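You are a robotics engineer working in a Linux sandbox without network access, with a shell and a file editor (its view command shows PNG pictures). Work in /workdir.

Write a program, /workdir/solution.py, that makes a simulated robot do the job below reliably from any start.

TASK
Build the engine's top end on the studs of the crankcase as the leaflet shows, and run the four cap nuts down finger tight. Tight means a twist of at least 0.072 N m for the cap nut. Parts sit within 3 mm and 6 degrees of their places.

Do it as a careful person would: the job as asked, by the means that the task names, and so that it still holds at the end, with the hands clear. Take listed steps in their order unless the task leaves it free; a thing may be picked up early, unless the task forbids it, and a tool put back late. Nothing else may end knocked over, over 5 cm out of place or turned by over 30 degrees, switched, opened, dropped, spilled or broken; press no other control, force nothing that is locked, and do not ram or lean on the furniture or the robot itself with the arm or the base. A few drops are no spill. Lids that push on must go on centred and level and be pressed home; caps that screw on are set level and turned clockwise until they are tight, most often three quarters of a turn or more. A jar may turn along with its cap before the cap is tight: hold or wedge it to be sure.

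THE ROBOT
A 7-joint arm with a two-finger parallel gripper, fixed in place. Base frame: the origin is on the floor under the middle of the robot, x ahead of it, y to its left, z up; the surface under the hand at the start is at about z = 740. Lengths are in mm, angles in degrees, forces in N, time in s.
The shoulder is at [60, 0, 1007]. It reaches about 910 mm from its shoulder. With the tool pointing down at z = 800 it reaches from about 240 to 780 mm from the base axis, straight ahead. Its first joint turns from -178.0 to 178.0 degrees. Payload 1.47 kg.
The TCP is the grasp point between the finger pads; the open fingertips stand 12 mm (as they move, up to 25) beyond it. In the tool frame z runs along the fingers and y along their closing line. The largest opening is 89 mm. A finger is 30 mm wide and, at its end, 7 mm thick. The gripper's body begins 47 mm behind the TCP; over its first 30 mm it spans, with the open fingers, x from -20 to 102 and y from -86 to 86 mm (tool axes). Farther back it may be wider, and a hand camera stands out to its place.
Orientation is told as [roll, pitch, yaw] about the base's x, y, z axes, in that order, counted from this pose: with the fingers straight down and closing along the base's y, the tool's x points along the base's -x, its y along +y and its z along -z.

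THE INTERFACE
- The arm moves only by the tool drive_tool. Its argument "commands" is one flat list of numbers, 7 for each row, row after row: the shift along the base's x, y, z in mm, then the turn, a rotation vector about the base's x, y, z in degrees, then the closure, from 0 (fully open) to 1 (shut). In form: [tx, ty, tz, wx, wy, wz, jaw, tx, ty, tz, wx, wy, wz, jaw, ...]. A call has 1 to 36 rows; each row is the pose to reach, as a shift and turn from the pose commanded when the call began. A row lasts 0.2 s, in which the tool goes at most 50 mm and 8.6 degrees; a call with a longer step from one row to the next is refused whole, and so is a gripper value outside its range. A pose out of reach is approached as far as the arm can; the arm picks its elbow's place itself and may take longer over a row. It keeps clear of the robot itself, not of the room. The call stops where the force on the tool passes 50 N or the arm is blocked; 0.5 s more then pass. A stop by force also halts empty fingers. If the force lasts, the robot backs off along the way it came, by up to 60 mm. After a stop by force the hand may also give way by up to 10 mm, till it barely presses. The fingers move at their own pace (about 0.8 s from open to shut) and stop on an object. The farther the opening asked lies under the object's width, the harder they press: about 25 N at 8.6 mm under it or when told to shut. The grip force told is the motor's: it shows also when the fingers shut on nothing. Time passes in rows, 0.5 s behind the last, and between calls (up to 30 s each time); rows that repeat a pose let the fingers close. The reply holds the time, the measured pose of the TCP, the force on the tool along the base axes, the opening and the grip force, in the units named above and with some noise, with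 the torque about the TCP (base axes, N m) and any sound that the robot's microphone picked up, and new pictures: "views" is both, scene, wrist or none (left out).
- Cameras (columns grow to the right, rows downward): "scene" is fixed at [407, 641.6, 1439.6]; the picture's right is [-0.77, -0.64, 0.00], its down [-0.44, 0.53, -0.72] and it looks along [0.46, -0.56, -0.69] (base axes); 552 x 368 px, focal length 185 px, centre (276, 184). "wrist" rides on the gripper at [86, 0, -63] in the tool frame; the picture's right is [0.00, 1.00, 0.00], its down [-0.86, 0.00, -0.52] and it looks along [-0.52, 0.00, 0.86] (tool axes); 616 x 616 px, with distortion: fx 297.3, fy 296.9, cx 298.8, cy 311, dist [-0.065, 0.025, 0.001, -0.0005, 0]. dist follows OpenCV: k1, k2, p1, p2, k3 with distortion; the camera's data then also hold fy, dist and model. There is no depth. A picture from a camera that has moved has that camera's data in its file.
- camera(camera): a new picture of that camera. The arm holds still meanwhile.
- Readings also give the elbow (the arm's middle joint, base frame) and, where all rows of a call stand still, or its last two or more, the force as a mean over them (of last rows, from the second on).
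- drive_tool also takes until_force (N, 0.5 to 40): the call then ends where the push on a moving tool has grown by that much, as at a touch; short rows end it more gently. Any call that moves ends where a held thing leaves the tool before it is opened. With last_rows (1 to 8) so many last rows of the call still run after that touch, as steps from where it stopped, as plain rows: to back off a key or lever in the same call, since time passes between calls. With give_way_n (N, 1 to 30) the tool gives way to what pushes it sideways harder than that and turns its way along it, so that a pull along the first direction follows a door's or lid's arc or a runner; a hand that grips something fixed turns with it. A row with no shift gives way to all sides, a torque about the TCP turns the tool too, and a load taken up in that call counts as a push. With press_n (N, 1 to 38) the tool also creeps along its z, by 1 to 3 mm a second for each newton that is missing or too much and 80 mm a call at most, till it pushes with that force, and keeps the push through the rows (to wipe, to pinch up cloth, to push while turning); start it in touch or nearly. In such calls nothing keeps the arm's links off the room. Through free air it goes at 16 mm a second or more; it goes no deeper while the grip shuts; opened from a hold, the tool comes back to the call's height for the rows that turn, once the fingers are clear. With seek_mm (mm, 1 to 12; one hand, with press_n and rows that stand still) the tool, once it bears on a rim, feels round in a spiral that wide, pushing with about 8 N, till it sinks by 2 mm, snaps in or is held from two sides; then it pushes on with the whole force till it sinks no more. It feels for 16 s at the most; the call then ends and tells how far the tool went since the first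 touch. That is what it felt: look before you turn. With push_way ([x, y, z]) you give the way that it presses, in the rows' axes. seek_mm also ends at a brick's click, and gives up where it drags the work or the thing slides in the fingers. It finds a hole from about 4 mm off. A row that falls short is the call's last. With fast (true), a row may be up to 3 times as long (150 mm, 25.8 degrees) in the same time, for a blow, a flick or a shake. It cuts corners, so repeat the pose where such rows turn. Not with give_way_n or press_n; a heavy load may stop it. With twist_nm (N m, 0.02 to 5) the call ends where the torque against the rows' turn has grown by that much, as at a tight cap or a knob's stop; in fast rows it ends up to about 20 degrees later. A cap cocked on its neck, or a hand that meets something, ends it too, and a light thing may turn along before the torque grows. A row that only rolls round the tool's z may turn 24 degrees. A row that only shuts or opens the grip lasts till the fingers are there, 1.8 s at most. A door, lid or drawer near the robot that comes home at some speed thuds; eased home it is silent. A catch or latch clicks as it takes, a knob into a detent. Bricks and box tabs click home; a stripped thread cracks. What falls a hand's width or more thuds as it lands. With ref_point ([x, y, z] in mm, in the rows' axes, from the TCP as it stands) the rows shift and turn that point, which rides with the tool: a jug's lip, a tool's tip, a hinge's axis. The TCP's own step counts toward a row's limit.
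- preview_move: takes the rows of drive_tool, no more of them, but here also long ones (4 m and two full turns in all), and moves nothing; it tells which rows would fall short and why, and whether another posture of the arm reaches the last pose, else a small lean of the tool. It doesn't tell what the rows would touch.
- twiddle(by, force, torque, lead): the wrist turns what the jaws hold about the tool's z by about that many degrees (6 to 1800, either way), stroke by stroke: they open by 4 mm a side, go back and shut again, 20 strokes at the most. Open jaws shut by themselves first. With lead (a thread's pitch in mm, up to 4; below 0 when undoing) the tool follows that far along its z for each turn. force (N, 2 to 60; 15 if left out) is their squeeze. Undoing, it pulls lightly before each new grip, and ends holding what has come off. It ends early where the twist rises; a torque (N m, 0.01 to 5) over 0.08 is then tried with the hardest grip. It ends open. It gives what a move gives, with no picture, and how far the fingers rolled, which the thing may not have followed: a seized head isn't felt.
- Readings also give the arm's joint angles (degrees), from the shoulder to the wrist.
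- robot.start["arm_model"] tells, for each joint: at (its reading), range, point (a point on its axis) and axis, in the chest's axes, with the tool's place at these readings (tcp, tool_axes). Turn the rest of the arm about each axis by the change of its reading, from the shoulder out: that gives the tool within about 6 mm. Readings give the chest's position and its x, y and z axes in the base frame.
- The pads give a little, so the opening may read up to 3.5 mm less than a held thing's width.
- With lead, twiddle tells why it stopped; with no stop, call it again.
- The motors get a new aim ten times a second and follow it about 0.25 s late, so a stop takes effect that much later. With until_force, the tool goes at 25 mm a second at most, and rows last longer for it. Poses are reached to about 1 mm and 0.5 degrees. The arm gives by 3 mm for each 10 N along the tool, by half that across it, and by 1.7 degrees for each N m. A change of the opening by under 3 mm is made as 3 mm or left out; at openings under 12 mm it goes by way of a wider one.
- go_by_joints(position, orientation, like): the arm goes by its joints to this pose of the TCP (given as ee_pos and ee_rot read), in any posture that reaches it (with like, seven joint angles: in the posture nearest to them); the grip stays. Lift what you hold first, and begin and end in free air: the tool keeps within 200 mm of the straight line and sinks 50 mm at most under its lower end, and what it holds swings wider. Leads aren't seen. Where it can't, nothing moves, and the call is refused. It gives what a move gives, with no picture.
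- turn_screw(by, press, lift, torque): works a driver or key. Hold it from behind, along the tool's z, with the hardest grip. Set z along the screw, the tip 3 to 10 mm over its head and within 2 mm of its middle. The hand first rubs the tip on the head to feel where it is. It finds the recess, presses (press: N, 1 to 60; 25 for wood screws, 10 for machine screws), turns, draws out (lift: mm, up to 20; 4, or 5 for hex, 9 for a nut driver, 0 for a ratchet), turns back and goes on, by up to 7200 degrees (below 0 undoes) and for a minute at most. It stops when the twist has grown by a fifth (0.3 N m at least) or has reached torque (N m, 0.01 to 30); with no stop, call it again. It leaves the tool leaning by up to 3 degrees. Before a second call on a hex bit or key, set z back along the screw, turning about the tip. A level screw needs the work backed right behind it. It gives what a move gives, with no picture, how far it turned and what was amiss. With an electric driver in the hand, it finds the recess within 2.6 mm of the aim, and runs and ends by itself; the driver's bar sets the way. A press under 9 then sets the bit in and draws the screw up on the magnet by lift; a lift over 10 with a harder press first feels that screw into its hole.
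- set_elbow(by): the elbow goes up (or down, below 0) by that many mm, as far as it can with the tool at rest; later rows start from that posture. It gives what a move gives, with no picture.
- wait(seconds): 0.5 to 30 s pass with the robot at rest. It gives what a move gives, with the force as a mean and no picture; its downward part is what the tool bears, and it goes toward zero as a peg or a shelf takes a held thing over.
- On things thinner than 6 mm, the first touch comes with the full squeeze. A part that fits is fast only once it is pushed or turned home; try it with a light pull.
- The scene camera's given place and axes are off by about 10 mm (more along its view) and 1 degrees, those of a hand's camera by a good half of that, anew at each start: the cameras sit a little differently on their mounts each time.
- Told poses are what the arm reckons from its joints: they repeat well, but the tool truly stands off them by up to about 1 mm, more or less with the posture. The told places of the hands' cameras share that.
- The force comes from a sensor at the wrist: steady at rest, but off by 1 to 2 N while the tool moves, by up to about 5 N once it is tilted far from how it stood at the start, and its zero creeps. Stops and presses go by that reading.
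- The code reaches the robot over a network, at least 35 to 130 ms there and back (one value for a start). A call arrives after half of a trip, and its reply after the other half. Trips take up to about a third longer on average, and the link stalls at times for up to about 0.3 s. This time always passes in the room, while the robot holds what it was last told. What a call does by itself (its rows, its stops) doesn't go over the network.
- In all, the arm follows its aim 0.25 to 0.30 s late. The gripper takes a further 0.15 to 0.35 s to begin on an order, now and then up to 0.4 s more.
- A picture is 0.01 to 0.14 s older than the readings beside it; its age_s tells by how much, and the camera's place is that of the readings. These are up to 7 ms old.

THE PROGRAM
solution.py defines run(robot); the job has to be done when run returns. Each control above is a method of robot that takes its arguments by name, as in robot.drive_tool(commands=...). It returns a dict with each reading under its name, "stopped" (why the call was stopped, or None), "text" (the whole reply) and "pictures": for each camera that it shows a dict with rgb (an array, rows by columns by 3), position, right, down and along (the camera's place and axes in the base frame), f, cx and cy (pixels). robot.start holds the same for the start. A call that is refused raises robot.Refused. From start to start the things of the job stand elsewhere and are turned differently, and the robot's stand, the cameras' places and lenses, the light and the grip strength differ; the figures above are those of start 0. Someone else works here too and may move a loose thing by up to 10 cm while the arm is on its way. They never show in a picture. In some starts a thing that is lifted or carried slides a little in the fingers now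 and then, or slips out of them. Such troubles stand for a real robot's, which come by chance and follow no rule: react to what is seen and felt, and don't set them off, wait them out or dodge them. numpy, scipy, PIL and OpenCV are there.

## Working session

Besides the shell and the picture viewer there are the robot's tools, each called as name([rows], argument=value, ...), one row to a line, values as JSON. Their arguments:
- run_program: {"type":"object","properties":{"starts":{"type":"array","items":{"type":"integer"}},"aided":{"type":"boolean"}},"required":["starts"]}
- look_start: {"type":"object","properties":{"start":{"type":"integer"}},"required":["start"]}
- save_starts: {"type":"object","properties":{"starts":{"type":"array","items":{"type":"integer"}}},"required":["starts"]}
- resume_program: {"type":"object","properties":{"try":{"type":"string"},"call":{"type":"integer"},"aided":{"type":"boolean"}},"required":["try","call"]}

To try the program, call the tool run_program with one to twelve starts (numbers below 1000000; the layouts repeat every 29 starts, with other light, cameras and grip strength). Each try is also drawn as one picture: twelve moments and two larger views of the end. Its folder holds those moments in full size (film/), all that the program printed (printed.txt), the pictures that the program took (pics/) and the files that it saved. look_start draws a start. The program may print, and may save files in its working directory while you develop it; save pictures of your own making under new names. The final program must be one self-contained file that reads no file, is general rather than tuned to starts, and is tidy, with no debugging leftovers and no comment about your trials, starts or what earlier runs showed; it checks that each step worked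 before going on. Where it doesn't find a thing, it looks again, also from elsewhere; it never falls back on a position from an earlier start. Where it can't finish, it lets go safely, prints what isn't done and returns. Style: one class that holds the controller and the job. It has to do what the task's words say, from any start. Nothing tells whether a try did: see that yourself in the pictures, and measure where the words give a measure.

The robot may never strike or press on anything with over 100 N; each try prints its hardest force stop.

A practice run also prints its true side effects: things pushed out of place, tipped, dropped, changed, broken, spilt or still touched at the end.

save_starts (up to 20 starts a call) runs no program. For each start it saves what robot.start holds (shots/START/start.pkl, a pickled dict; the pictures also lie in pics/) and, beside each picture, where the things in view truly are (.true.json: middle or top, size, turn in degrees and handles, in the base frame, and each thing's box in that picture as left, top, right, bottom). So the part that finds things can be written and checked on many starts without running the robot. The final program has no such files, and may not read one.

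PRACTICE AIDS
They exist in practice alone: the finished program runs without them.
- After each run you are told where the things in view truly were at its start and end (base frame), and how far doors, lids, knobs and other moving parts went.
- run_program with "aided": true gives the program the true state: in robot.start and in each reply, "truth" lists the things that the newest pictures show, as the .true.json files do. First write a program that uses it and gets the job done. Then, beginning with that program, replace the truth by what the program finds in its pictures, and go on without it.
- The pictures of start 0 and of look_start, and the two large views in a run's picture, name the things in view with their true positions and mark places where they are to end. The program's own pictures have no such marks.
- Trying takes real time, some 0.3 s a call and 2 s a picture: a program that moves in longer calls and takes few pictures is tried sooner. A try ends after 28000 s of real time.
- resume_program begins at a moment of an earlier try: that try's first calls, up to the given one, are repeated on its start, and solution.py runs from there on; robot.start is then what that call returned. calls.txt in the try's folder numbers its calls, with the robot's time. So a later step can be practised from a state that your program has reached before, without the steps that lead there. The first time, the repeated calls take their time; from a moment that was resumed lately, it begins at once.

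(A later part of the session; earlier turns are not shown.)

```bash
cd /workdir && cat src/60_grasps.py src/65_dragging.py
```

```text
    # ------------------------------------------------------------------ ways to take a thing

    @staticmethod
    def pinch(point, rotation, on_pad, opening, hold, cost, squeeze=0.0, roll=0.0, skew=0.0):
        """A grasp that puts a spot of the pads, given as (x, distance from the tips), at a point.

        A part that is taken with the hand rolled or skewed comes square to the pads as they shut.
        The hand may stay higher by `spare`, and the pads will still cover the point.
        """
        x, depth = on_pad
        askew = spin(skew * UP) @ rotation @ spin((roll, 0, 0))
        down = -askew[2]
        spare = min((depth - 1) / down[2], (13 - x * np.sign(down[0])) / (abs(down[0]) + 1e-6))
        spot = pose((-x, 0, depth + hold / 2 * abs(down[1]) - tip_reach(hold)))
        return Record(tool=pose(point, askew) @ spot, square=pose(point, rotation) @ spot, spare=max(spare, 0.0),
                      opening=opening, hold=hold, widths=(hold, min(hold + 9, FULL_OPEN)), squeeze=squeeze, cost=cost,
                      exact=not (roll or skew))

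    def grasps(self, thing):
        """All the ways to take a thing, with what speaks against each as its cost."""
        if thing.part.tint:
            return self.gasket_grasps(thing)
        if thing.part in CASTINGS:
            return itertools.chain(self.casting_grasps(thing), self.boss_grasps(thing) if thing.part is COVER else ())
        if thing.part is CAMSHAFT:
            return self.camshaft_grasps(thing)
        if lying(thing.pose):
            return self.lying_grasps(thing)
        return itertools.chain(self.standing_grasps(thing), self.corner_grasps(thing) if self.tucked(thing) else ())

    def tucked(self, thing):
        """Whether a small thing is in one of the corners under the crankcase's round ends."""
        return thing.part in (DOWEL, NUT) and bool(self.drum_gap(carry(thing.pose, bulk(thing.part))) < 28)

    def gasket_grasps(self, thing):
        """Grasps across the whole gasket, or across the strip at its end; the pads' lower corners hold it."""
        frame, strip = thing.pose, 13 if thing.part is FIRE_GASKET else 10
        for side, lean in itertools.product((0, 180), (0, 20, 35, 39, -20, -35, -45, -52)):
            corner = carry(frame, bearing(side) * 27 * np.sign(lean) - 4.5 * UP if lean else (-5, 0, -4.5))
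            on_pad, cost = (15 * np.sign(lean), 0), abs(lean) / 30
            yield self.pinch(corner, frame[:3, :3] @ attitude(side, lean), on_pad, 84, 74, cost, 71)
            if lean:
                yield self.pinch(carry(frame, (38.3 - strip / 2, 0, -5)), frame[:3, :3] @ attitude(side + 90, lean),
                                 on_pad, strip + 10, strip, cost + 3, strip - 4)

    def casting_grasps(self, thing):
        """Grasps of the cover's body, or of a side wall of the barrel or the head."""
        part, frame = thing.part, thing.pose
        x, y, opening, hold = {BARREL: (0, 33, 37, 26), HEAD: (-6, 32.3, 38, 27), COVER: (-2, 0, 58, 44)}[part]
        leans = (0, 10, -10, 20, -20) + (30, -30, -40) * (part is COVER)
        for side, wall, lean, roll in itertools.product((0, 180), (1, -1), leans, (0, 8, 15) + (22,) * (part is COVER)):
            depth = 17 - 15 * np.sin(np.radians(abs(lean))) - hold / 2 * np.sin(np.radians(roll))
            key = np.clip(depth / 2, 3, 7)
            if y or roll or wall > 0:
                yield self.pinch(carry(frame, (x, wall * y, -key)), frame[:3, :3] @ attitude(side, lean),
                                 (lean / 6, max(depth - key, 2) + abs(lean) / 10), opening, hold,
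                                 side / 360 + abs(lean) / 7 + roll / 2.5, roll=roll * wall * (1 if side else -1))

    def boss_grasps(self, thing):
        """Grasps of one of the cover's bosses, from outside."""
        for (x, y), way, lean, roll in itertools.product(STUDS, (1, -1), (0, 15, 28), (0, 10, -10)):
            corner = carry(thing.pose, (x, 23.5 * np.sign(y), 30 * np.sin(np.radians(lean)) - 21 if lean else -15))
            yield self.pinch(corner, thing.pose[:3, :3] @ attitude(90 * way * np.sign(y), way * lean), (-15 * way, 0),
                             27, 16, 7 + x / 28 + lean / 7 + abs(roll) / 2.5, roll=roll)

    def camshaft_grasps(self, thing):
        """Grasps end to end, by the lobes, or by the inner bearing."""
        axis = thing.pose[:3, 2]
        level = spin((0, 0, heading(axis))) @ spin((0, angle_between(axis, UP) - 90, 0))
        for side, lean in itertools.product((0, 180), (0, 15, -15, 30, -30, -45)):
            for x, roll in itertools.product((0, 8, -8), (0, 6, -6)):
                yield self.pinch(carry(thing.pose, (0, 0, -1)), level @ attitude(side + 90, lean), (x, 3), FULL_OPEN, 80,
                                 abs(lean) / 10 + abs(x) / 6 + abs(roll) / 3, roll=roll)
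            for (along, hold, cost), roll in itertools.product(((9, 21, 4), (-9, 26, 6)), range(-30, 31, 10)):
                for opening in (hold + 10, hold + 6):
                    yield self.pinch(carry(thing.pose, (0, 0, along)), level @ attitude(side, lean, roll), (0, 6), opening,
                                     hold, cost + side / 360 + abs(lean) / 10 + abs(roll) / 7 + (hold + 10 - opening) / 3)

    def standing_grasps(self, thing):
        """Grasps of a dowel or nut that stands on either end."""
        part, upright = thing.part, thing.pose[2, 2] > 0
        foot = carry(thing.pose, (0, 0, 0 if upright else part.height))
        key, reach, hold = (11.5, 8, 10) if part is DOWEL else (7.5, 4, 13) if upright else (14, 5, 15.5)
        for side, lean, x, roll, play in itertools.product(range(0, 360, 15), (0, 12, -12, 24, -24, 30, -30, 36, -40, -50, -60),
                                                           (0, 6, -6, 11, -11), (0, 12, -12, 24, -24), (13, 7)):
            if x * lean > -150 and (play < 10 or not roll):
                yield self.pinch(foot + key * UP, attitude(side, lean), (x, reach * np.cos(np.radians(lean))),
                                 hold + play + abs(roll) / 6, hold,
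                                 abs(lean) / 20 + abs(x) / 15 + abs(roll) / 5 + (13 - play) / 4, roll=roll)

    def corner_grasps(self, thing):
        """Grasps of a standing dowel or nut with no more than a corner of the pads past its axis."""
        part, upright = thing.part, thing.pose[2, 2] > 0
        foot = carry(thing.pose, (0, 0, 0 if upright else part.height))
        key, hold = (11.5, 10) if part is DOWEL else (6.5, 13) if upright else (12, 15.5)
        corner = heading(self.engine[:3, :2] @ np.sign(carry(inverse(self.engine), foot)[:2]))
        for side, end, lean, roll, past, play in itertools.product(corner + np.arange(-44, 45, 4), (1, -1), range(0, 25, 4),
                                                                   range(-20, 21, 5), (1.5, 2.5), (6, 4)):
            grasp = self.pinch(foot + key * UP - past * bearing(side), attitude(side + 90 - 90 * end, end * lean),
                               (-15 * end, 0), hold + play + round(abs(roll) / 10), hold,
                               14 - 2 * past - play / 2 + abs(roll) / 8, roll=roll)
            grasp.spare, grasp.exact = 2.5, False
            yield grasp

    def lying_grasps(self, thing):
        """Grasps of a dowel or nut on its side: across its axis, or end to end."""
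        part, radius = thing.part, thing.part.profile[0, 1]
        middle, axis = self.middle(part, thing.pose), heading(thing.pose[:3, 2])
        cloud = carry(thing.pose, bulk(part))
        for turn, skew in itertools.product((0, 180, 90, 270), (0, 15, -15, 30, -30, 45, -45)):
            hold = part.height if turn % 180 else 2 * radius
            point = middle if turn % 180 or part is DOWEL else carry(thing.pose, (0, 0, 2))
            closing = bearing(axis + turn + skew + 90)
            spread = (cloud - point) @ closing
            point = point + closing * (spread.min() + spread.max()) / 2
            for lean, x, roll, play in itertools.product((0, 15, -15, 25, -25, 35, -35, -45, -55), (0, 6, -6, 11, -11),
                                                         (0, 10, -10), (12, 6)):
                if x * lean > -150 and (play < 10 or not roll):
                    yield self.pinch(point, attitude(axis + turn, lean), (x, min(4.0, radius - 1.5)), np.ptp(spread) + play,
                                     hold, abs(lean) / 40 + abs(x) / 15 + abs(roll) / 4 + abs(skew) / 10 + (12 - play) / 4
                                     + turn % 180 / 90, roll=roll, skew=skew)

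    # ------------------------------------------------------------------ choosing a grasp

    def play(self, chart, tool, widths, level):
        """The hand's leeway while its fingers go from one opening to another."""
        return min(self.leeway(chart, tool, width, level) for width in widths)

    def room(self, chart, tool, widths):
        """The highest level of margins that the hand keeps at a pose that is free."""
        return next((level - 1 for level in (1, 2, 3) if self.play(chart, tool, widths, level) < 0), 3)

    def reachable(self, chart, tool, width, load=None):
        """Whether the arm can come straight down to a pose, and get there from above the studs."""
        joints = self.posture(tool)
        if joints is None or self.leeway(chart, tool, width, 0, joints) < 0:
            return False
        way = self.ascent(tool, joints, CRUISE)
        return len(way) > 1 and not way[1].drawn and way[-1].tool[2, 3] >= self.bench + CRUISE and all(
            self.leeway(chart, step.tool, width, 1, step.joints, load) >= 0 for step in way if step.drawn)

    def fit_in(self, chart, thing, grasp, tucked):
        """Raises a grasp clear of what is under it, and adds to its cost; False if there is no room for it.

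        The hand comes to a thing from above, or along its fingers if the thing is tucked under an overhang.
        """
        widths = grasp.opening, grasp.hold
        lift = max(0.0, 0.5 - self.play(chart, grasp.tool, widths, 0))
        if lift > grasp.spare + 0.5:
            return False
        grasp.tool = shifted(grasp.tool, lift * UP)
        grasp.start = grasp.tool @ pose(-35 * UP) if tucked else shifted(grasp.tool, 25 * UP)
        grasp.grip = inverse(shifted(grasp.square, lift * UP)) @ thing.pose
        if thing.part is DOWEL and grasp.grip[2, 2] > 0:
            grasp.grip = grasp.grip @ pose(DOWEL.height * UP, TOOL_DOWN)
        room = self.room(chart, grasp.tool, widths)
        for fineness in (1, 3) if tucked else ():
            clearance = self.case_gap(carry(grasp.tool, np.vstack(hand_points(round(grasp.opening), fineness))))
            if clearance < -1.5:
                return False
            grasp.cost += 2 * max(2 - clearance, 0)
        grasp.push = 15 if tucked else 6
        grasp.cost += 3 * lift / (grasp.spare + 1) + CRAMPED[room]
        grasp.cost += 4 * sum(np.all(np.less(gap(grasp.tool, tool), (12, 25))) for tool in self.failed)
        return True

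    def choose(self, thing, seat, without=()):
        """The best grasp, or None. Its plan leads onto the seat or, if that is better, to a free place on the bench."""
        part, chart, sites = thing.part, self.chart([thing, *without]), self.sites(thing)
        tucked = self.tucked(thing)
        under = self.close_chart([thing, self.drums, *without]) if tucked else chart
        queue = sorted((grasp.cost, rank, grasp, False) for rank, grasp in enumerate(self.grasps(thing)))
        plans, best, tried, floor = {}, None, 0, DETOUR * (1 + thing.relaid) * (seat is None)
        while queue and not (best and (queue[0][0] + floor >= best.cost or tried > 25)):
            _, rank, grasp, fitted = heapq.heappop(queue)
            if not fitted:
                if self.fit_in(under, thing, grasp, tucked):
                    heapq.heappush(queue, (grasp.cost, rank, grasp, True))
                continue
            if self.posture(grasp.tool) is None:
                continue
            direct = grasp.exact or part not in (DOWEL, NUT)
            key = (direct, *np.round(grasp.grip[:3, 2:] * (30, 0.7)).flat) if part in (DOWEL, NUT) else rank
            if key not in plans:
                plans[key] = self.plan(chart, thing, seat if direct else None, sites, grasp.grip, grasp.widths)
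                tried += best is not None
            if plan := plans[key]:
                grasp.cost, grasp.seats = grasp.cost + plan.cost, plan.seats
                stages = [(under, grasp.tool)] + [(chart, grasp.start)] * tucked
                if (not best or grasp.cost < best.cost) and all(
                        self.reachable(*stage, grasp.opening, carry(grasp.grip, bulk(part))) for stage in stages):
                    best = grasp
        return best

    def plan(self, chart, thing, seat, sites, grip, widths):
        """What is best done with a thing in this grip, or None; each setting down makes the next one dearer."""
        seating = None if seat is None else self.seating(chart, thing.part, seat, grip, widths)
        detour = DETOUR * (1 + thing.relaid)
        if seating and seating.cost < detour:
            return seating
        parking = self.parking(chart, thing.part, sites, grip, widths)
        if parking:
            parking.cost += detour
        return min(filter(None, (seating, parking)), key=lambda plan: plan.cost, default=None)

    def seating(self, chart, part, seat, grip, widths):
        """The best way to bring a held part down onto its seat: the part's pose there, and how far it must fall."""
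        entry, least, best = self.entry_height(part, seat), DOWEL_FALL * (part is DOWEL), None
        if part is NUT and (angle_between(grip[:3, 2], -UP) > 4 or np.hypot(*grip[:2, 3]) > 2.5):
            return None
        for turn in range(0, 360, 15) if part in (DOWEL, NUT) else (0,):
            target = seat @ flat(0, 0, 0, turn)
            above = shifted(target, entry * UP) @ inverse(grip)
            falls = [max(least, entry - self.play(chart, above, widths, level)) for level in (0, 1)]
            cost = (falls[0] - least) / (4 if part.tint else 12) + min(falls[1] - falls[0], 20) / 30
            if falls[0] > entry - 6 or best and cost >= best.cost:
                continue
            low = shifted(target, falls[0] * UP) @ inverse(grip)
            joints = self.posture(shifted(above, HOVER * UP))
            if joints is not None and (lower := self.posture(low, joints)) is not None:
                cost += abs(joints[6]) / 200
                if (not best or cost < best.cost) and self.leeway(chart, low, widths[1], 0, lower) > -0.1:
                    best = Record(seats=True, target=target, fall=falls[0], entry=entry, cost=cost)
        return best

    def entry_height(self, part, seat):
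        """How far over its seat a part is when it meets the studs' tips."""
        return self.engine[2, 3] + STUD_TIP - carry(seat, bulk(part))[:, 2].min()

    def sites(self, thing):
        """A few free, level places to set a thing down; for a gasket, the free places on the rack."""
        part, relief = thing.part, self.relief([thing])
        if part.tint:
            places = [rack.pose @ flat(0, y, part.height, yaw) @ pose((12.4, 0, 0))
                      for rack in self.things if rack.part is RACK for y in (-112, 0, 112) for yaw in (0, 180)]
            return [place for place in places if gap(place, thing.pose)[0] > 50
                    and self.lookup(relief, carry(place, bulk(part))).max() < place[2, 3] - part.height + 0.3]
        grid = self.lattice(self.area, *AREA, 4)
        heights = cv2.dilate(relief, disc(2))[::4, ::4] - self.bench
        radius = (np.linalg.norm(bulk(part)[:, :2], axis=1).max() if part.profile is None else part.height) / 4
        level = heights - cv2.erode(heights, disc(0.6 * radius + 4)) < 1
        free = cv2.dilate(heights, disc(radius + 5)) < heights + 1
        inside = cv2.erode(self.bench_top[::4, ::4], disc(radius + 6)) > 0
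        inside &= np.all(np.abs(self.cells(grid) - AREA) < SEARCHED - 4 * radius - 20, -1)
        reach = np.linalg.norm((grid - self.shoulder)[..., :2], axis=-1)
        room = cv2.distanceTransform(np.uint8(heights < 30), cv2.DIST_L2, 5) * 4
        merit = 10 + np.minimum(room, 130) / 40 - np.maximum(np.abs(reach - 480) - 80, 0) / 40
        merit += np.minimum(cv2.distanceTransform(np.uint8(level & free), cv2.DIST_L2, 5), 5) / 5
        merit -= np.linalg.norm(grid - thing.pose[:3, 3], axis=-1) / 400
        merit *= level & free & inside & (heights < 14) & (np.abs(reach - 490) < 190)
        return [pose(grid[top] + heights[top] * UP) for top in peaks(merit, 15, 1)[:4]]

    def parking(self, chart, part, sites, grip, widths):
        """The best way to set a held part down: the tool's pose, and the part's pose once it has come to rest."""
        axis, options = TOOL_DOWN @ grip[:3, 2], []
        hinge = unit(np.cross(axis, UP) + (0, 1e-6, 0))
        for rank, site in enumerate(sites):
            if part.tint:
                options.append((np.linalg.norm(site[:3, 3] - self.shoulder) / 200 - 2, site @ inverse(grip)))
                continue
            for (tilt, cost), side in itertools.product(RESTS.get(part, {0: 0}).items(), range(0, 360, 45)):
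                tool = pose(rotation=spin(side * UP) @ spin(hinge * (angle_between(axis, UP) - tilt)) @ TOOL_DOWN)
                cloud = carry(tool @ grip, bulk(part))
                tool = shifted(tool, site[:3, 3] - np.r_[cloud[:, :2].mean(0), cloud[:, 2].min()])
                options.append((cost + rank / 3, tool))
        ranked = []
        for cost, tool in options:
            drop = max(0.3, -self.play(chart, tool, widths, 1))
            if drop < (20 if part in (DOWEL, NUT) else 5):
                ranked.append((cost + drop / 8, shifted(tool, drop * UP), drop))
        for cost, tool, drop in sorted(ranked, key=first):
            if self.reachable(chart, tool, widths[1], carry(grip, bulk(part))):
                return Record(seats=False, tool=tool, rest=shifted(tool @ grip, -drop * UP), cost=cost)
        return None

    # ------------------------------------------------------------------ drawing a thing out of a tight place

    def touches(self, chart, thing):
        """Costs and poses of the shut hand with its fingertips on a thing's top; the cheapest first."""
        top = np.r_[self.middle(thing.part, thing.pose)[:2], carry(thing.pose, bulk(thing.part))[:, 2].max()]
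        tops = carry(thing.pose, TOUCH_SPOTS[thing.part]) if thing.part in TOUCH_SPOTS else [top]
        options = []
        for side, lean, roll in itertools.product(range(0, 360, 15), (0, 10, -10, 20, -20, -30, -45), range(-24, 25, 8)):
            rotation = attitude(side, lean, roll)
            for top, spot in itertools.product(tops, itertools.product((-13, 0, 13), (-5, 0, 5))):
                lowest = rotation[2, :2] @ spot + np.abs(rotation[2, :2]) @ (13, 5) < 0.1
                if lowest or thing.part in (DOWEL, NUT) and np.hypot(lean, roll) < 25:
                    tool = pose(top, rotation) @ pose(-np.r_[spot, tip_reach(0)])
                    if self.leeway(chart, tool, 0, 0) > 1:
                        tight = CRAMPED[self.room(chart, tool, [0])]
                        options.append((np.hypot(lean, roll) / 8 + np.linalg.norm(spot) / 15 + tight, tool))
        return sorted(options, key=first)

    def slides(self, thing):
        """The shifts that are open to a thing; first those that end in the open and within easy reach."""
        relief, middle = self.relief([thing]), self.middle(thing.part, thing.pose)
        cloud = carry(thing.pose, bulk(thing.part))
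        foot, core = cloud[:, 2].min(), middle + 0.6 * (cloud - middle)
        room = cv2.distanceTransform(np.uint8(relief < foot + 18), cv2.DIST_L2, 5)
        options = []
        for way in range(0, 360, 10):
            for length in range(3, 41 if thing.part.profile is not None else 91, 3):
                shift = length * bearing(way)
                under = self.lookup(relief, core + shift)
                if under.max() > foot + 3.5 or not self.lookup(self.bench_top, core + 1.3 * shift).all():
                    break
                far = max(np.linalg.norm((middle + shift - self.shoulder)[:2]) - 650, 0)
                cost = far / 3 + length / 10 + 4 * (under.min() < foot - 4) - min(self.lookup(room, core + shift).min(), 40)
                options.append((cost, shift))
        return [shift for _, shift in sorted(options, key=first)]

    def dragging(self, thing):
        """The hand's pose and the shift for a drag; if possible one after which the thing can be taken."""
        chart, plans = self.chart([thing]), []
        usable = (touch for touch in self.touches(chart, thing) if self.reachable(chart, touch[1], 0))
        touches = list(itertools.islice(usable, 60))
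        for shift in self.slides(thing):
            if any(np.linalg.norm(shift - other) < 0.35 * np.linalg.norm(shift) for _, other in plans):
                continue
            for _, tool in sorted(touches, key=lambda touch: touch[0] + 8 * abs(touch[1][:3, 2] @ unit(shift))):
                if all(self.leeway(chart, shifted(tool, part * shift), 0, 0) > 0 for part in (0.33, 0.67, 1)) \
                        and self.reachable(chart, shifted(tool, shift), 0):
                    plans.append((tool, shift))
                    if self.choose(Record(part=thing.part, pose=shifted(thing.pose, shift), relaid=0), None, [thing]):
                        return plans[-1]
                    break
            if len(plans) > 5:
                break
        if not plans:
            raise Mishap(f"the {thing.part.name} can't be got at")
        return plans[0]

    def drag(self, thing):
        """Draws a thing along with the shut fingertips pressed lightly on its top."""
        if thing.part.tint or self.on_engine(thing):
            raise Mishap(f"the {thing.part.name} can't be got at")
        tool, shift = self.dragging(thing)
        self.set_width(0)
        self.lower_by_steps(self.approach(shifted(tool, 6 * UP)))
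        if self.sink(tool[2, 3] - 3, 1.5, 2) or self.tool[2, 3] > tool[2, 3] + 4:
            raise Mishap(f"the fingertips do not find the top of the {thing.part.name}")
        count, start = int(np.linalg.norm(shift) / 3) + 1, self.tool
        self.rub(np.outer(np.r_[0, 0, 0:count + 1] / count, np.r_[shift, 0, 0, 0]), DRAG_PRESS.get(thing.part, 5))
        thing.pose = shifted(thing.pose, (self.tool[:3, 3] - start[:3, 3]) * (1, 1, 0))
        self.rise()
        self.locate(thing)

    def rub(self, rows, press, **options):
        """Runs through rows with the fingertips pressed down."""
        self.drive(rows, press_n=press, push_way=[0, 0, -1], **options)
        self.aim = self.tool

    def pressing(self, thing, seat):
        """The best pose of the hand with a corner of each fingertip on the long sides of a gasket on its seat."""
        chart, options = self.chart([thing]), []
        for side, lean, x in itertools.product((0, 180), range(-55, 56, 5), range(-16, 17, 4)):
            tool = self.pinch(carry(seat, (x, 0, 0.5)), seat[:3, :3] @ attitude(side, lean), (15 * np.sign(lean), 0),
                              PRESSING_WIDTH, PRESSING_WIDTH, 0).tool
            if all(self.leeway(chart, shifted(tool, along * seat[:3, 0]), PRESSING_WIDTH, 0) > 0 for along in (-3, 0, 3)):
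                options.append((abs(x) / 8 + abs(lean) / 15 + 2 * sum(gap(tool, old)[0] < 5 for old in self.failed), tool))
        for _, tool in sorted(options, key=first):
            if self.reachable(chart, tool, PRESSING_WIDTH):
                return tool
        raise Mishap(f"the {thing.part.name} can't be got at")

    def rub_in(self, thing, seat):
        """Works a gasket that has stuck down over the dowels, with the fingertips going round in small circles."""
        tool = self.pressing(thing, seat)
        self.failed.append(tool)
        self.set_width(PRESSING_WIDTH)
        above = shifted(tool, (carry(thing.pose, bulk(thing.part))[:, 2].max() - seat[2, 3] + 5) * UP)
        self.lower_by_steps(self.approach(above))
        phase = np.linspace(0, 6 * np.pi, 34)
        for radius in (1.2, 1.8, 2.2):
            self.sink(tool[2, 3] - 1.5, 1.5, 3)
            if self.tool[2, 3] < tool[2, 3] + 0.7:
                break
            rows = np.zeros((len(phase), 6))
            rows[:, [0, 1, 5]] = radius * np.sin(phase / 6)[:, None] ** 0.5 * np.sin(np.outer(phase, (1, 1, 1.4)) + (0, 1.57, 0))
            self.rub(rows, 4, ref_point=((seat[:3, 3] - tool[:3, 3]) * (1, 1, 0)).tolist())
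        self.rise()
```

```bash
cd /workdir && cat src/70_handling.py src/80_job.py; cat dev/log.py dev/restore.py dev/x.py
```

```text
    # ------------------------------------------------------------------ handling

    def grip(self, thing, grasp):
        name = thing.part.name
        self.set_width(grasp.opening)
        path = self.approach(grasp.start)
        self.failed.append(grasp.tool)
        self.lower_by_steps(path)
        if not self.on_engine(thing):
            self.confirm(thing)
        if self.close_in(grasp.tool, grasp.push) > 2.5:
            raise Mishap(f"something is in the fingers' way to the {name}")
        self.set_width(grasp.squeeze)
        least = max(grasp.hold - 5, 0.7 * grasp.hold, grasp.squeeze + 1.2)
        if not least < self.width < grasp.hold + 7:
            self.set_width(grasp.opening)
            raise Mishap(f"the fingers did not get the {name}")
        self.things.remove(thing)
        self.held = Record(thing=thing, grip=grasp.grip, least=least, widths=grasp.widths)

    def take(self, thing, grasp):
        self.grip(thing, grasp)
        if not (self.glide(grasp.start, 5, until_force=20) and self.rise()):
            self.let_go(self.tool @ grasp.grip)
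            raise Mishap(f"the {thing.part.name} does not come free")
        self.failed.pop()

    def let_go(self, frame):
        """Opens the fingers and leaves the thing, which is taken to be at that pose."""
        held, self.held = self.held, None
        self.set_width(held.widths[1])
        held.thing.pose = frame
        self.things.append(held.thing)
        self.rise()

    def inspect(self):
        """Measures how the held thing sits in the fingers; of a slim one, too little shows."""
        held, part = self.held, self.held.thing.part
        if part.profile is not None and self.width < 40:
            return
        view, fits = self.snap(), []
        for start in [np.zeros(3)] + [6 * bearing(angle)[[0, 2, 1]] for angle in range(0, 360, 60)]:
            frame, share = self.fit_part([view], part, self.tool @ shifted(held.grip, start), (3, 1, 3, 3, 5, 4),
                                         (10, 6, 4, 2, 2), self.tool)
            fits.append((share - 0.06 * start.any(), inverse(self.tool) @ frame))
        share, grip = max(fits, key=first)
        if share > 0.45 and (part in CASTINGS or gap(grip, held.grip)[0] > 2.5):
            held.grip = grip

    def put_down(self):
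        """Sets the held thing down at a free place."""
        held, thing = self.held, self.held.thing
        plan = self.parking(self.chart(), thing.part, self.sites(thing), held.grip, held.widths)
        if plan is None:
            raise Mishap(f"there is no place to set the {thing.part.name} down")
        self.lower_by_steps(self.approach(plan.tool)[:-1])
        if self.close_in(plan.tool) > 12:
            raise Mishap(f"the place for the {thing.part.name} is not free")
        thing.relaid += 1
        self.let_go(plan.rest)

    def put_on(self, seat):
        """Brings the held part down the studs; False if it sits in the fingers so that this can't be done."""
        held = self.held
        part, chart = held.thing.part, self.chart()
        for measured in (False, True):
            plan = self.seating(chart, part, seat, held.grip, held.widths)
            if plan is None:
                return False
            goal = plan.target @ inverse(held.grip)
            self.travel(shifted(goal, (plan.entry + HOVER) * UP))
            if not measured:
                self.inspect()
        self.settle(shifted(goal, (plan.entry + 8) * UP), 10)
        if part is NUT:
            self.start_nut(shifted(goal, plan.entry * UP))
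            self.run_down(goal[2, 3])
        else:
            self.lower(goal[2, 3] + max(plan.fall + 10, plan.entry - 20), goal[2, 3] + plan.fall)
        self.let_go(seat)
        return True

    def sink(self, height, pace, force=5):
        """Takes the tool straight down to a height; False if it meets something first."""
        way = height - self.aim[2, 3]
        return way > -0.2 or self.glide(shifted(self.aim, way * UP), pace, until_force=force)

    def lower(self, entered, height):
        """Takes the held part onto the studs, feeling for the way in if it bears on their tips, and down them."""
        for _ in range(3):
            if self.sink(entered, 2):
                break
            self.feel()
        if self.tool[2, 3] > entered + 2:
            raise Mishap(f"the {self.held.thing.part.name} does not go onto the studs")
        if any(self.sink(height + 10, 5) for _ in range(3)):
            self.sink(height, 1.5)

    def feel(self):
        self.pause(3, press_n=9, seek_mm=3, push_way=[0, 0, -1])
        self.aim = self.tool
        self.check_hold()

    def start_nut(self, entry):
        """Sets the held nut on its stud's tip."""
        self.glide(shifted(entry, -3.5 * UP), 1, until_force=4)
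        if self.tool[2, 3] > entry[2, 3] - 1.2:
            self.feel()
        off = self.tool[:3, 3] - entry[:3, 3]
        if off[2] > -1.2 or np.hypot(*off[:2]) > 2.5:
            raise Mishap("the cap nut does not find its stud")

    def turn_nut(self, by):
        """Turns the nut between the fingers; returns why that stopped, if it did."""
        axis = self.aim
        stopped = self.call("twiddle", by=by, force=15, torque=NUT_TWIST * (1 if by > 0 else 2),
                            lead=np.sign(by).item())["stopped"]
        self.aim, self.jaw = self.tool, 1 - self.width / FULL_OPEN if self.width > 17 else 1.0
        if not stopped:
            self.settle(shifted(axis, (self.tool[2, 3] - axis[2, 3]) * UP), 5)
        return stopped

    def run_down(self, height):
        """Turns the nut until it is tight, with the tool at about that height.

        A nut that binds high up is undone, and one that doesn't take is lifted off.
        """
        start = self.tool[2, 3]
        for _ in range(7):
            stopped = self.turn_nut(720)
            if self.tool[2, 3] < height - 4 or stopped and self.tool[2, 3] > height + 3.5:
                break
            if stopped and self.tight(stopped):
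                return
        self.turn_nut(-min(1800, 360 * (start - self.tool[2, 3] + 1)))
        self.set_width(0)
        self.check_hold()
        raise Mishap("the cap nut does not run down")

    def tighten(self, nut, seat):
        """Turns a nut that is on its stud until it is tight."""
        chart = self.chart([nut])
        grasps = [grasp for grasp in self.standing_grasps(nut) if grasp.cost == 0
                  and self.fit_in(chart, nut, grasp, False) and self.reachable(chart, grasp.tool, grasp.opening)]
        if not grasps:
            raise Mishap("a cap nut can't be got at")
        grasp = min(grasps, key=lambda grasp: grasp.cost + abs(self.solve(grasp.tool)[6]) / 200)
        self.grip(nut, grasp)
        self.failed.pop()
        self.run_down(grasp.tool[2, 3] + seat[2, 3] - nut.pose[2, 3])
        self.let_go(seat)

    @staticmethod
    def tight(stopped):
        twist = re.search(r"([\d.]+) N m", stopped)
        return "torque asked for" in stopped or bool(twist) and float(twist[1]) > 0.8 * NUT_TWIST

    # ------------------------------------------------------------------ the job

    def loose(self):
        return [thing for thing in self.things if thing not in self.built and thing.part not in FIXTURES]

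    def select(self, part, seat):
        """The thing of a kind that is easiest to bring to a seat; first of all one that is on the engine."""
        things = [thing for thing in self.loose() if thing.part is part]
        if not things:
            raise Mishap(f"no {part.name} is in sight")

        def trouble(thing):
            grasp = self.choose(thing, seat)
            return not self.on_engine(thing), grasp.cost - 3 * thing.relaid if grasp else np.inf

        return min(things, key=trouble) if len(things) > 1 else things[0]

    def riders(self, thing):
        """The loose things that lie on a gasket."""
        def rides(other):
            cloud = carry(inverse(thing.pose) @ other.pose, bulk(other.part))
            over = (np.abs(cloud[:, 0] + 12.4) < 53) & (np.abs(cloud[:, 1]) < 39)
            return other.part.profile is not None and over.any() and cloud[:, 2].mean() > -1

        return [other for other in self.loose() if thing.part.tint and rides(other)]

    def hindrance(self, thing, seat, spared):
        """The loose thing that keeps the hand from another, if there is one."""
        near = sorted((other for other in self.loose() if other not in spared and gap(thing.pose, other.pose)[0] < 200),
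                      key=lambda other: gap(thing.pose, other.pose)[0])
        if near and self.choose(thing, seat, near):
            return next(other for count, other in enumerate(near, 1) if self.choose(thing, seat, near[:count]))
        return None

    def move(self, thing, seat=None, spared=()):
        """One move toward bringing a thing onto a seat or, with none, to a free place. True if it was put on the seat."""
        if not self.on_engine(thing):
            self.locate(thing)
        riders, spared = self.riders(thing), (thing, *spared)
        if not riders and (grasp := self.choose(thing, seat)):
            self.take(thing, grasp)
            if grasp.seats and self.put_on(seat):
                return True
            self.put_down()
        elif other := riders[0] if riders else self.hindrance(thing, seat, spared):
            self.move(other, None, spared)
        else:
            self.drag(thing)
        return False

    def shut_in(self, thing):
        """Whether the stack will make a thing hard to get at by the time that it is needed."""
        turn = max(index for index, (part, _) in enumerate(STACK) if part is thing.part)
        stack = [Record(part=part, pose=self.engine @ seat) for part, seat in STACK[:turn] if part in CASTINGS]
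        if not stack or thing.relaid or gap(thing.pose, self.engine)[0] > 400:
            return False
        present, costs = self.things, []
        for standing in ([], stack):
            self.things = [other for other in present if other.part in FIXTURES] + standing
            grasp = self.choose(thing, None if thing.part.profile is not None else self.engine @ STACK[turn][1])
            costs.append(grasp.cost if grasp else np.inf)
        self.things = present
        return costs[1] >= costs[0] + 3

    def tidy(self):
        """Moves a thing that would be shut in; True if there is none."""
        thing = next(filter(self.shut_in, self.loose()), None)
        if thing:
            self.move(thing)
        return thing is None

    def missing(self, part):
        return sum(kind is part for kind, _ in STACK) - sum(thing.part is part for thing in self.things)

    def advance(self, part, seat):
        """Moves one thing: a part onto its seat, or what must be moved first. True once the part sits."""
        if self.missing(part) and not any(map(self.on_engine, self.loose())):
            if (frame := self.examine(part, seat)) is not None:
                self.things.append(Record(part=part, pose=frame, relaid=0))
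        thing = self.select(part, seat)
        if part is NUT and np.linalg.norm(thing.pose[:2, 3] - seat[:2, 3]) < 3 and self.on_engine(thing):
            self.tighten(thing, seat)
        elif not self.sits(thing, seat):
            if part.tint and self.on_engine(thing):
                self.rub_in(thing, seat)
            elif not self.move(thing, seat):
                return False
        frame = self.examine(part, seat)
        thing.pose = seat if frame is None else frame
        if not self.sits(thing, seat):
            print(f"the {part.name} has stuck over its seat; trying again")
            return False
        thing.pose = seat
        self.built.append(thing)
        return True

    def free_hand(self):
        if self.held and not self.glide(shifted(self.aim, 12 * UP), 3, until_force=20):
            self.let_go(self.tool @ self.held.grip)
        self.rise()
        if self.held:
            self.put_down()

    def recover(self):
        """Gets the hand free and empty, and looks everything over again."""
        try:
            self.free_hand()
        finally:
            self.take_stock(self.scan())

    def persist(self, step, remedy, tries):
        """Repeats a step until it returns True, with the remedy after each mishap."""
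        upset = None
        for _ in range(tries):
            try:
                if upset:
                    remedy()
                upset = None
                if step():
                    return
            except Mishap as mishap:
                upset = mishap
                print(f"{mishap}; trying again")
        raise Mishap(str(upset or "the part does not come to sit"))

    def install(self, part, seat):
        self.persist(lambda: self.advance(part, seat), self.recover, 14)

    def recheck_nuts(self):
        """Goes over the nuts once more, as each may have been eased by those that came after it."""
        for nut in self.built[-4:]:
            seat = nut.pose
            self.persist(lambda: self.tighten(nut, seat) or True, self.free_hand, 3)

    def work(self):
        try:
            self.persist(self.survey, lambda: None, 3)
            try:
                self.persist(self.tidy, self.recover, 10)
            except Mishap:
                self.recover()
            for part, seat in STACK:
                self.install(part, self.engine @ seat)
            self.recheck_nuts()
            print("The top end is built and its four cap nuts are tight.")
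        except Mishap as mishap:
            left = ", ".join(part.name for part, _ in STACK[len(self.built):])
            print(f"Stopped: {mishap}. " + (f"Not fitted: {left}." if left else "The cap nuts are not all checked."))
            if self.engine is not None:
                with contextlib.suppress(Mishap):
                    self.free_hand()


def run(robot):
    cv2.setNumThreads(1)
    TopEndBuilder(robot).work()


import pickle, time, traceback, json, os, sys
T0=time.time()
LOG=open("log.txt","w")
_print=print
np.set_printoptions(precision=1,suppress=True,linewidth=200)
def print(*a): _print(*a,file=LOG,flush=True)
class Spy:
    def __init__(s,robot): s.r=robot; s.start=robot.start; s.Refused=robot.Refused; s.n=0; s.calls=open('moves.txt','w')
    def __getattr__(s,name):
        f=getattr(s.r,name)
        def g(**k):
            s.n+=1; r=f(**k); o={a:b for a,b in k.items() if a!='commands'}
            _print(s.n,name,len(k.get('commands',[]))//7,o,'t',r.get('t'),r.get('ee_pos'),r.get('ee_rot'),'F',r.get('mean force',r.get('wrist_force')),'w',r.get('gripper_width'),r.get('gripper_force'),'q',r.get('joint angles'),file=s.calls,flush=True)
            snd=[(a,b) for a,b in r.items() if 'sound' in a and b]
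            if r.get('stopped') or snd or 'seek_mm' in k or name=='twiddle':
                extra={a:b for a,b in r.items() if a not in ('t','ee_pos','ee_rot','wrist_force','ft_torque','gripper_width','gripper_force','joint angles','elbow','text','pictures','truth','stopped','mean force') and not a.startswith('chest')}
                print('      #%d %s z%.1f F%s w%.1f'%(s.n,name[:5],r['ee_pos'][2],r['wrist_force'],r['gripper_width']),str(r.get('stopped'))[:150],extra or '')
                _print(r['text'],file=s.calls,flush=True)
            return r
        return g
TRUE={BASE_GASKET:('base gasket',12.4),FIRE_GASKET:('fire ring gasket',12.4),COVER_GASKET:('cover gasket',12.4),BARREL:('new cylinder barrel',7.9),HEAD:('new cylinder head',7.9),COVER:('finned cam cover',12.4),DOWEL:('hollow dowel',0),NUT:('cap nut',0),CAMSHAFT:('new camshaft',0),BLOCK:('dowel block',0),RACK:('gasket rest',0)}
class Dev(TopEndBuilder):
    tag=''
    def __init__(s,robot):
        s.meta=[]; s.truth=[]
        super().__init__(Spy(robot))
    def say(s,*a): print('%4.0f'%s.reply['t'],*a)
    def snap(s):
        v=super().snap(); s.truth=s.reply.get('truth') or []; v.n=s.robot.n
        s.meta.append(dict(n=s.robot.n,tag=s.tag,told=v.told,tool=v.tool,width=v.width,lens=v.lens,dist=v.dist,truth=s.truth,joints=s.joints,
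             held=s.held and (s.held.thing.part.name,s.held.grip),things=[(t.part.name,t.pose,t in s.built) for t in s.things],info=getattr(s,'info',None)))
        s.dump(); return v
    def dump(s):
        pickle.dump(dict(meta=s.meta,mount=s.mount,told_axes=s.told_axes,area=s.area,engine=s.engine,start={k:v for k,v in s.robot.start.items() if k!='pictures'}),open('meta.pk','wb'))
    def err(s,part,F):
        if part not in TRUE: return ''
        name,off=TRUE[part]; c=s.middle(part,F) if part.profile is not None else carry(F,(-off,0,-part.height/2))
        T=[t for t in s.truth if t['name']==name]
        if not T: return ''
        t=min(T,key=lambda t:np.linalg.norm(c-t['centre']))
        return 'true-est %s tilt %s/%.0f'%(s.engine[:3,:3].T@(t['centre']-c),t.get('tilt'),angle_between(F[:3,2],UP))+(' yaw %.1f'%wrap(t['yaw']-heading(F[:3,0] if part.profile is None else F[:3,2])) if part not in(DOWEL,NUT) else '')
    def where(s,t): return '%s %s r%.0f'%(t.part.name,np.round(carry(inverse(s.area),t.pose[:3,3])).astype(int).tolist(),np.linalg.norm((t.pose[:3,3]-s.shoulder)[:2]))
    def survey(s):
        s.tag='survey'; super().survey(); s.say('engine',s.engine[:3,3],round(heading(s.engine[:3,0]),2)); return True
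    def calibrate(s,V):
        n=super().calibrate(V); s.say('cal',n); return n
    def take_stock(s,V):
        super().take_stock(V); s.say('stock',' '.join('%s%.2f'%(t.part.name[0]+t.part.name[-1],t.score) for t in s.things if t not in s.built and hasattr(t,'score')))
        pickle.dump((s.ground,s.bench_top),open('ground.pk','wb'))
    def scan(s):
        s.tag='scan'; return super().scan()
    def locate(s,t):
        s.tag='locate'; s.info=(t.part.name,t.pose); old=t.pose; super().locate(t); s.say('  locate',s.where(t),'moved %.1f'%gap(old,t.pose)[0],s.err(t.part,t.pose))
    def take(s,t,g):
        s.tag='confirm'; s.info=(t.part.name,t.pose)
        s.say('  take',t.part.name,'lean %.0f roll %.0f open %.0f cost %.1f'%(-np.degrees(np.arcsin(g.tool[2,0])),np.degrees(np.arcsin(g.tool[2,1])),g.opening,g.cost),'seat' if g.seats else 'PARK','TUCKED' if abs(g.start[2,3]-g.tool[2,3]-25)>.01 else '')
        super().take(t,g); s.say('  held w%.1f'%s.width)
    def weigh(s,V,p,g,r):
        t=super().weigh(V,p,g,r)
        if s.tag=='confirm': s.say('  confirm %.2f'%t.score,s.middle(p,t.pose)-s.middle(p,g),s.err(p,g))
        return t
    def find_fitted(s,V,p,seat):
        sc,F=super().find_fitted(V,p,seat); s.say('  fitted %.2f'%sc,s.engine[:3,:3].T@(s.middle(p,F)-s.middle(p,seat)),'tilt %.1f'%angle_between(F[:3,2],seat[:3,2])); return sc,F
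    def dragging(s,t):
        T,d=super().dragging(t); s.say('  DRAG',s.where(t),d,T[2,:2]); return T,d
    def shut_in(s,t):
        r=super().shut_in(t)
        if r: s.say('shut in',s.where(t))
        return r
    def swing(s,g,q):
        r=super().swing(g,q)
        if not r: s.say('  swing refused')
        return r
    def inspect(s):
        s.tag='inspect'; g=s.held.grip; p=s.held.thing.part
        if p.profile is not None and s.width<40: s.snap()
        super().inspect(); h=s.held.grip
        s.say('  inspect',h[:3,3]-g[:3,3],turn_of(h@inverse(g)),s.err(p,s.tool@h))
    def lower(s,e,h):
        super().lower(e,h); s.say('  lowered to %+.1f'%(s.tool[2,3]-h),s.force)
    def put_down(s):
        t=s.held.thing; super().put_down(); s.say('  parked',s.where(t))
    def examine(s,p,seat):
        s.tag='sits'; s.info=(p.name,seat); r=super().examine(p,seat); s.say('  examined',None if r is None else s.sits(Record(part=p,pose=r),seat),s.err(p,seat)); return r
    def rub(s,rows,press,**k):
        z=s.tool[2,3]; super().rub(rows,press,**k); s.say('  rubbed z %.1f -> %.1f'%(z,s.tool[2,3]),s.force)
    def pressing(s,t,seat):
        T=super().pressing(t,seat); s.say('  pressing z %.1f lean %.0f'%(T[2,3],-np.degrees(np.arcsin(T[2,0])))); return T
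    def run_down(s,h):
        super().run_down(h); s.say('  tight at %+.1f'%(s.tool[2,3]-h))
    def recheck_nuts(s):
        s.say('== recheck #%d'%s.robot.n); super().recheck_nuts()
    def install(s,p,seat):
        s.say('==',p.name,'#%d'%s.robot.n,'real %.0f'%(time.time()-T0)); super().install(p,seat)
def run(robot):
    t0=time.time(); cv2.setNumThreads(1)
    try: Dev(robot).work()
    except Exception: print(traceback.format_exc())
    print('real',round(time.time()-t0),'cpu',round(time.process_time()),'MB',__import__('resource').getrusage(0).ru_maxrss//1024)

def restore(b,name,n):
    D=pickle.load(open('/workdir/runs/%s/meta.pk'%name,'rb')); b.mount,b.told_axes,b.area,b.engine=D['mount'],D['told_axes'],D['area'],D['engine']
    b.to_cells=shifted(inverse(b.area),(*AREA,740.))
    b.ground,b.bench_top=pickle.load(open('/workdir/runs/%s/ground.pk'%name,'rb')); BY={p.name:p for p in list(TRUE)+[CRANKCASE,DRUMS]}
    m=[m for m in D['meta'] if m['n']<=n][-1]; b.things=[Record(part=BY[k],pose=p,relaid=0) for k,p,_ in m['things']]; b.built=[t for t,(_,_,x) in zip(b.things,m['things']) if x and t.part is not CRANKCASE]
    if not any(t.part is DRUMS for t in b.things): b.things.append(Record(part=DRUMS,pose=b.engine))
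    b.drums=[t for t in b.things if t.part is DRUMS][0]
    pickle.dump((b.ground,b.bench_top),open('ground.pk','wb')); b.jaw=1-b.width/FULL_OPEN; b.scans=1; b.snap(); b.balance_colours([b.expose(cv2.imread(f)[:,:,::-1]) for f in sorted(__import__('glob').glob('/workdir/runs/%s/pics/*_wrist.png'%name))[4:12]])
def which(robot,runs):
    import glob
    for f in sorted(glob.glob('/workdir/runs/%s_start*/meta.pk'%runs)):
        if np.allclose(pickle.load(open(f,'rb'))['start']['ee_pos'],robot.start['ee_pos'],atol=.5): return f.split('/')[-2]
def run(robot):
    cv2.setNumThreads(1); b=Dev(robot)
    try:
        b.survey(); e=b.engine[:3,3]
        if abs(e[0]-622.4)<3 and abs(e[1]-57)<3:
            t=[t for t in b.things if t.part is COVER][0]; b.move(t); b.locate(t)
        if abs(e[0]-657.7)<3 and abs(e[1]-92)<3:
            t=[t for t in b.things if t.part is DOWEL and b.tucked(t)][0]; b.move(t); b.locate(t)
    except Exception: print(traceback.format_exc())
    try:
        b.free_hand()
        rack=[t for t in b.things if t.part is RACK][0]; block=[t for t in b.things if t.part is BLOCK][0]
        for k,t in enumerate([t for t in b.things if t.part is DOWEL]):
          try:
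            b.locate(t); g=b.choose(t,None); b.take(t,g); h=b.held
            P=[b.sites(t)[0][:3,3],carry(block.pose,(20,-10,0)),carry(rack.pose,(10,56,0)),b.sites(t)[-1][:3,3]][k]
            opts=[(abs(angle_between(attitude(side,lean)@h.grip[:3,2],UP)-80)+abs(lean)/3,pose(P+35*UP,attitude(side,lean))@pose(-h.grip[:3,3])) for side in range(0,360,45) for lean in (0,20,40,55,-20,-40,-55)]
            T=next(T for _,T in sorted(opts,key=first) if b.reachable(b.chart(),T,20))
            b.lower_by_steps(b.approach(T)); print('tilt',angle_between((b.tool@h.grip)[:3,2],UP)); b.let_go(pose(P)); b.things.remove(t)
          except Exception: print(traceback.format_exc()[-200:]); b.free_hand()
        b.take_stock(b.scan()); b.scan()
        TR={}
        for m in b.meta[-16:]:
            for t in m['truth']:
                if 'hollow' in t['name']: TR[tuple(np.round(np.array(t['centre'])/6))]=t
        for t in TR.values():
            print(t['centre'],t['tilt'],[b.where(x)+' %.2f'%x.score for x in b.things if x.part is DOWEL and np.linalg.norm(b.middle(DOWEL,x.pose)-t['centre'])<10])
            b.tag='close'; b.info=t
            if t['centre'][2]>700:
                for _ in b.look_round(DOWEL,pose(np.array(t['centre'])-8*UP),2): pass
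    except Exception: print(traceback.format_exc())
```

```bash
cd /workdir && cp -r src /tmp/src_ctx8 && sed -i 's/if clearance < -1.5:/if clearance < -2.5:/' src/60_grasps.py && ./mk.sh log.py && free -m && df -h /workdir | tail -1 && du -sh runs && cat last.sh lg.sh
```

```text
               total        used        free      shared  buff/cache   available
Mem:            3984         383        3072          13         762        3600
Swap:              0           0           0
/dev/vda        252G  4.7G   77G   6% /
3.0G	runs
#!/bin/bash
r=$(ls /workdir/runs | tail -1 | cut -d_ -f1)
for d in /workdir/runs/${r}_*; do echo "#### $(basename $d)"; /workdir/lg.sh $d/log.txt | cut -c1-${1:-130}; done
#!/bin/bash
sed -e 's/stopped in row [0-9]*: //; s/the force on the tool changed by as much as was asked/TOUCH/; s/; the commanded pose.*\(, '"'"'the tool went\)/\1/; s/; the commanded pose.*//; s/{"joints allow[^]]*\], //; s/the tool went since the first touch/went/; s/true-est/e/; s/ q \[.*//' "$@" | grep -v "None {'fingers rolled': 720" | cut -c1-150
```

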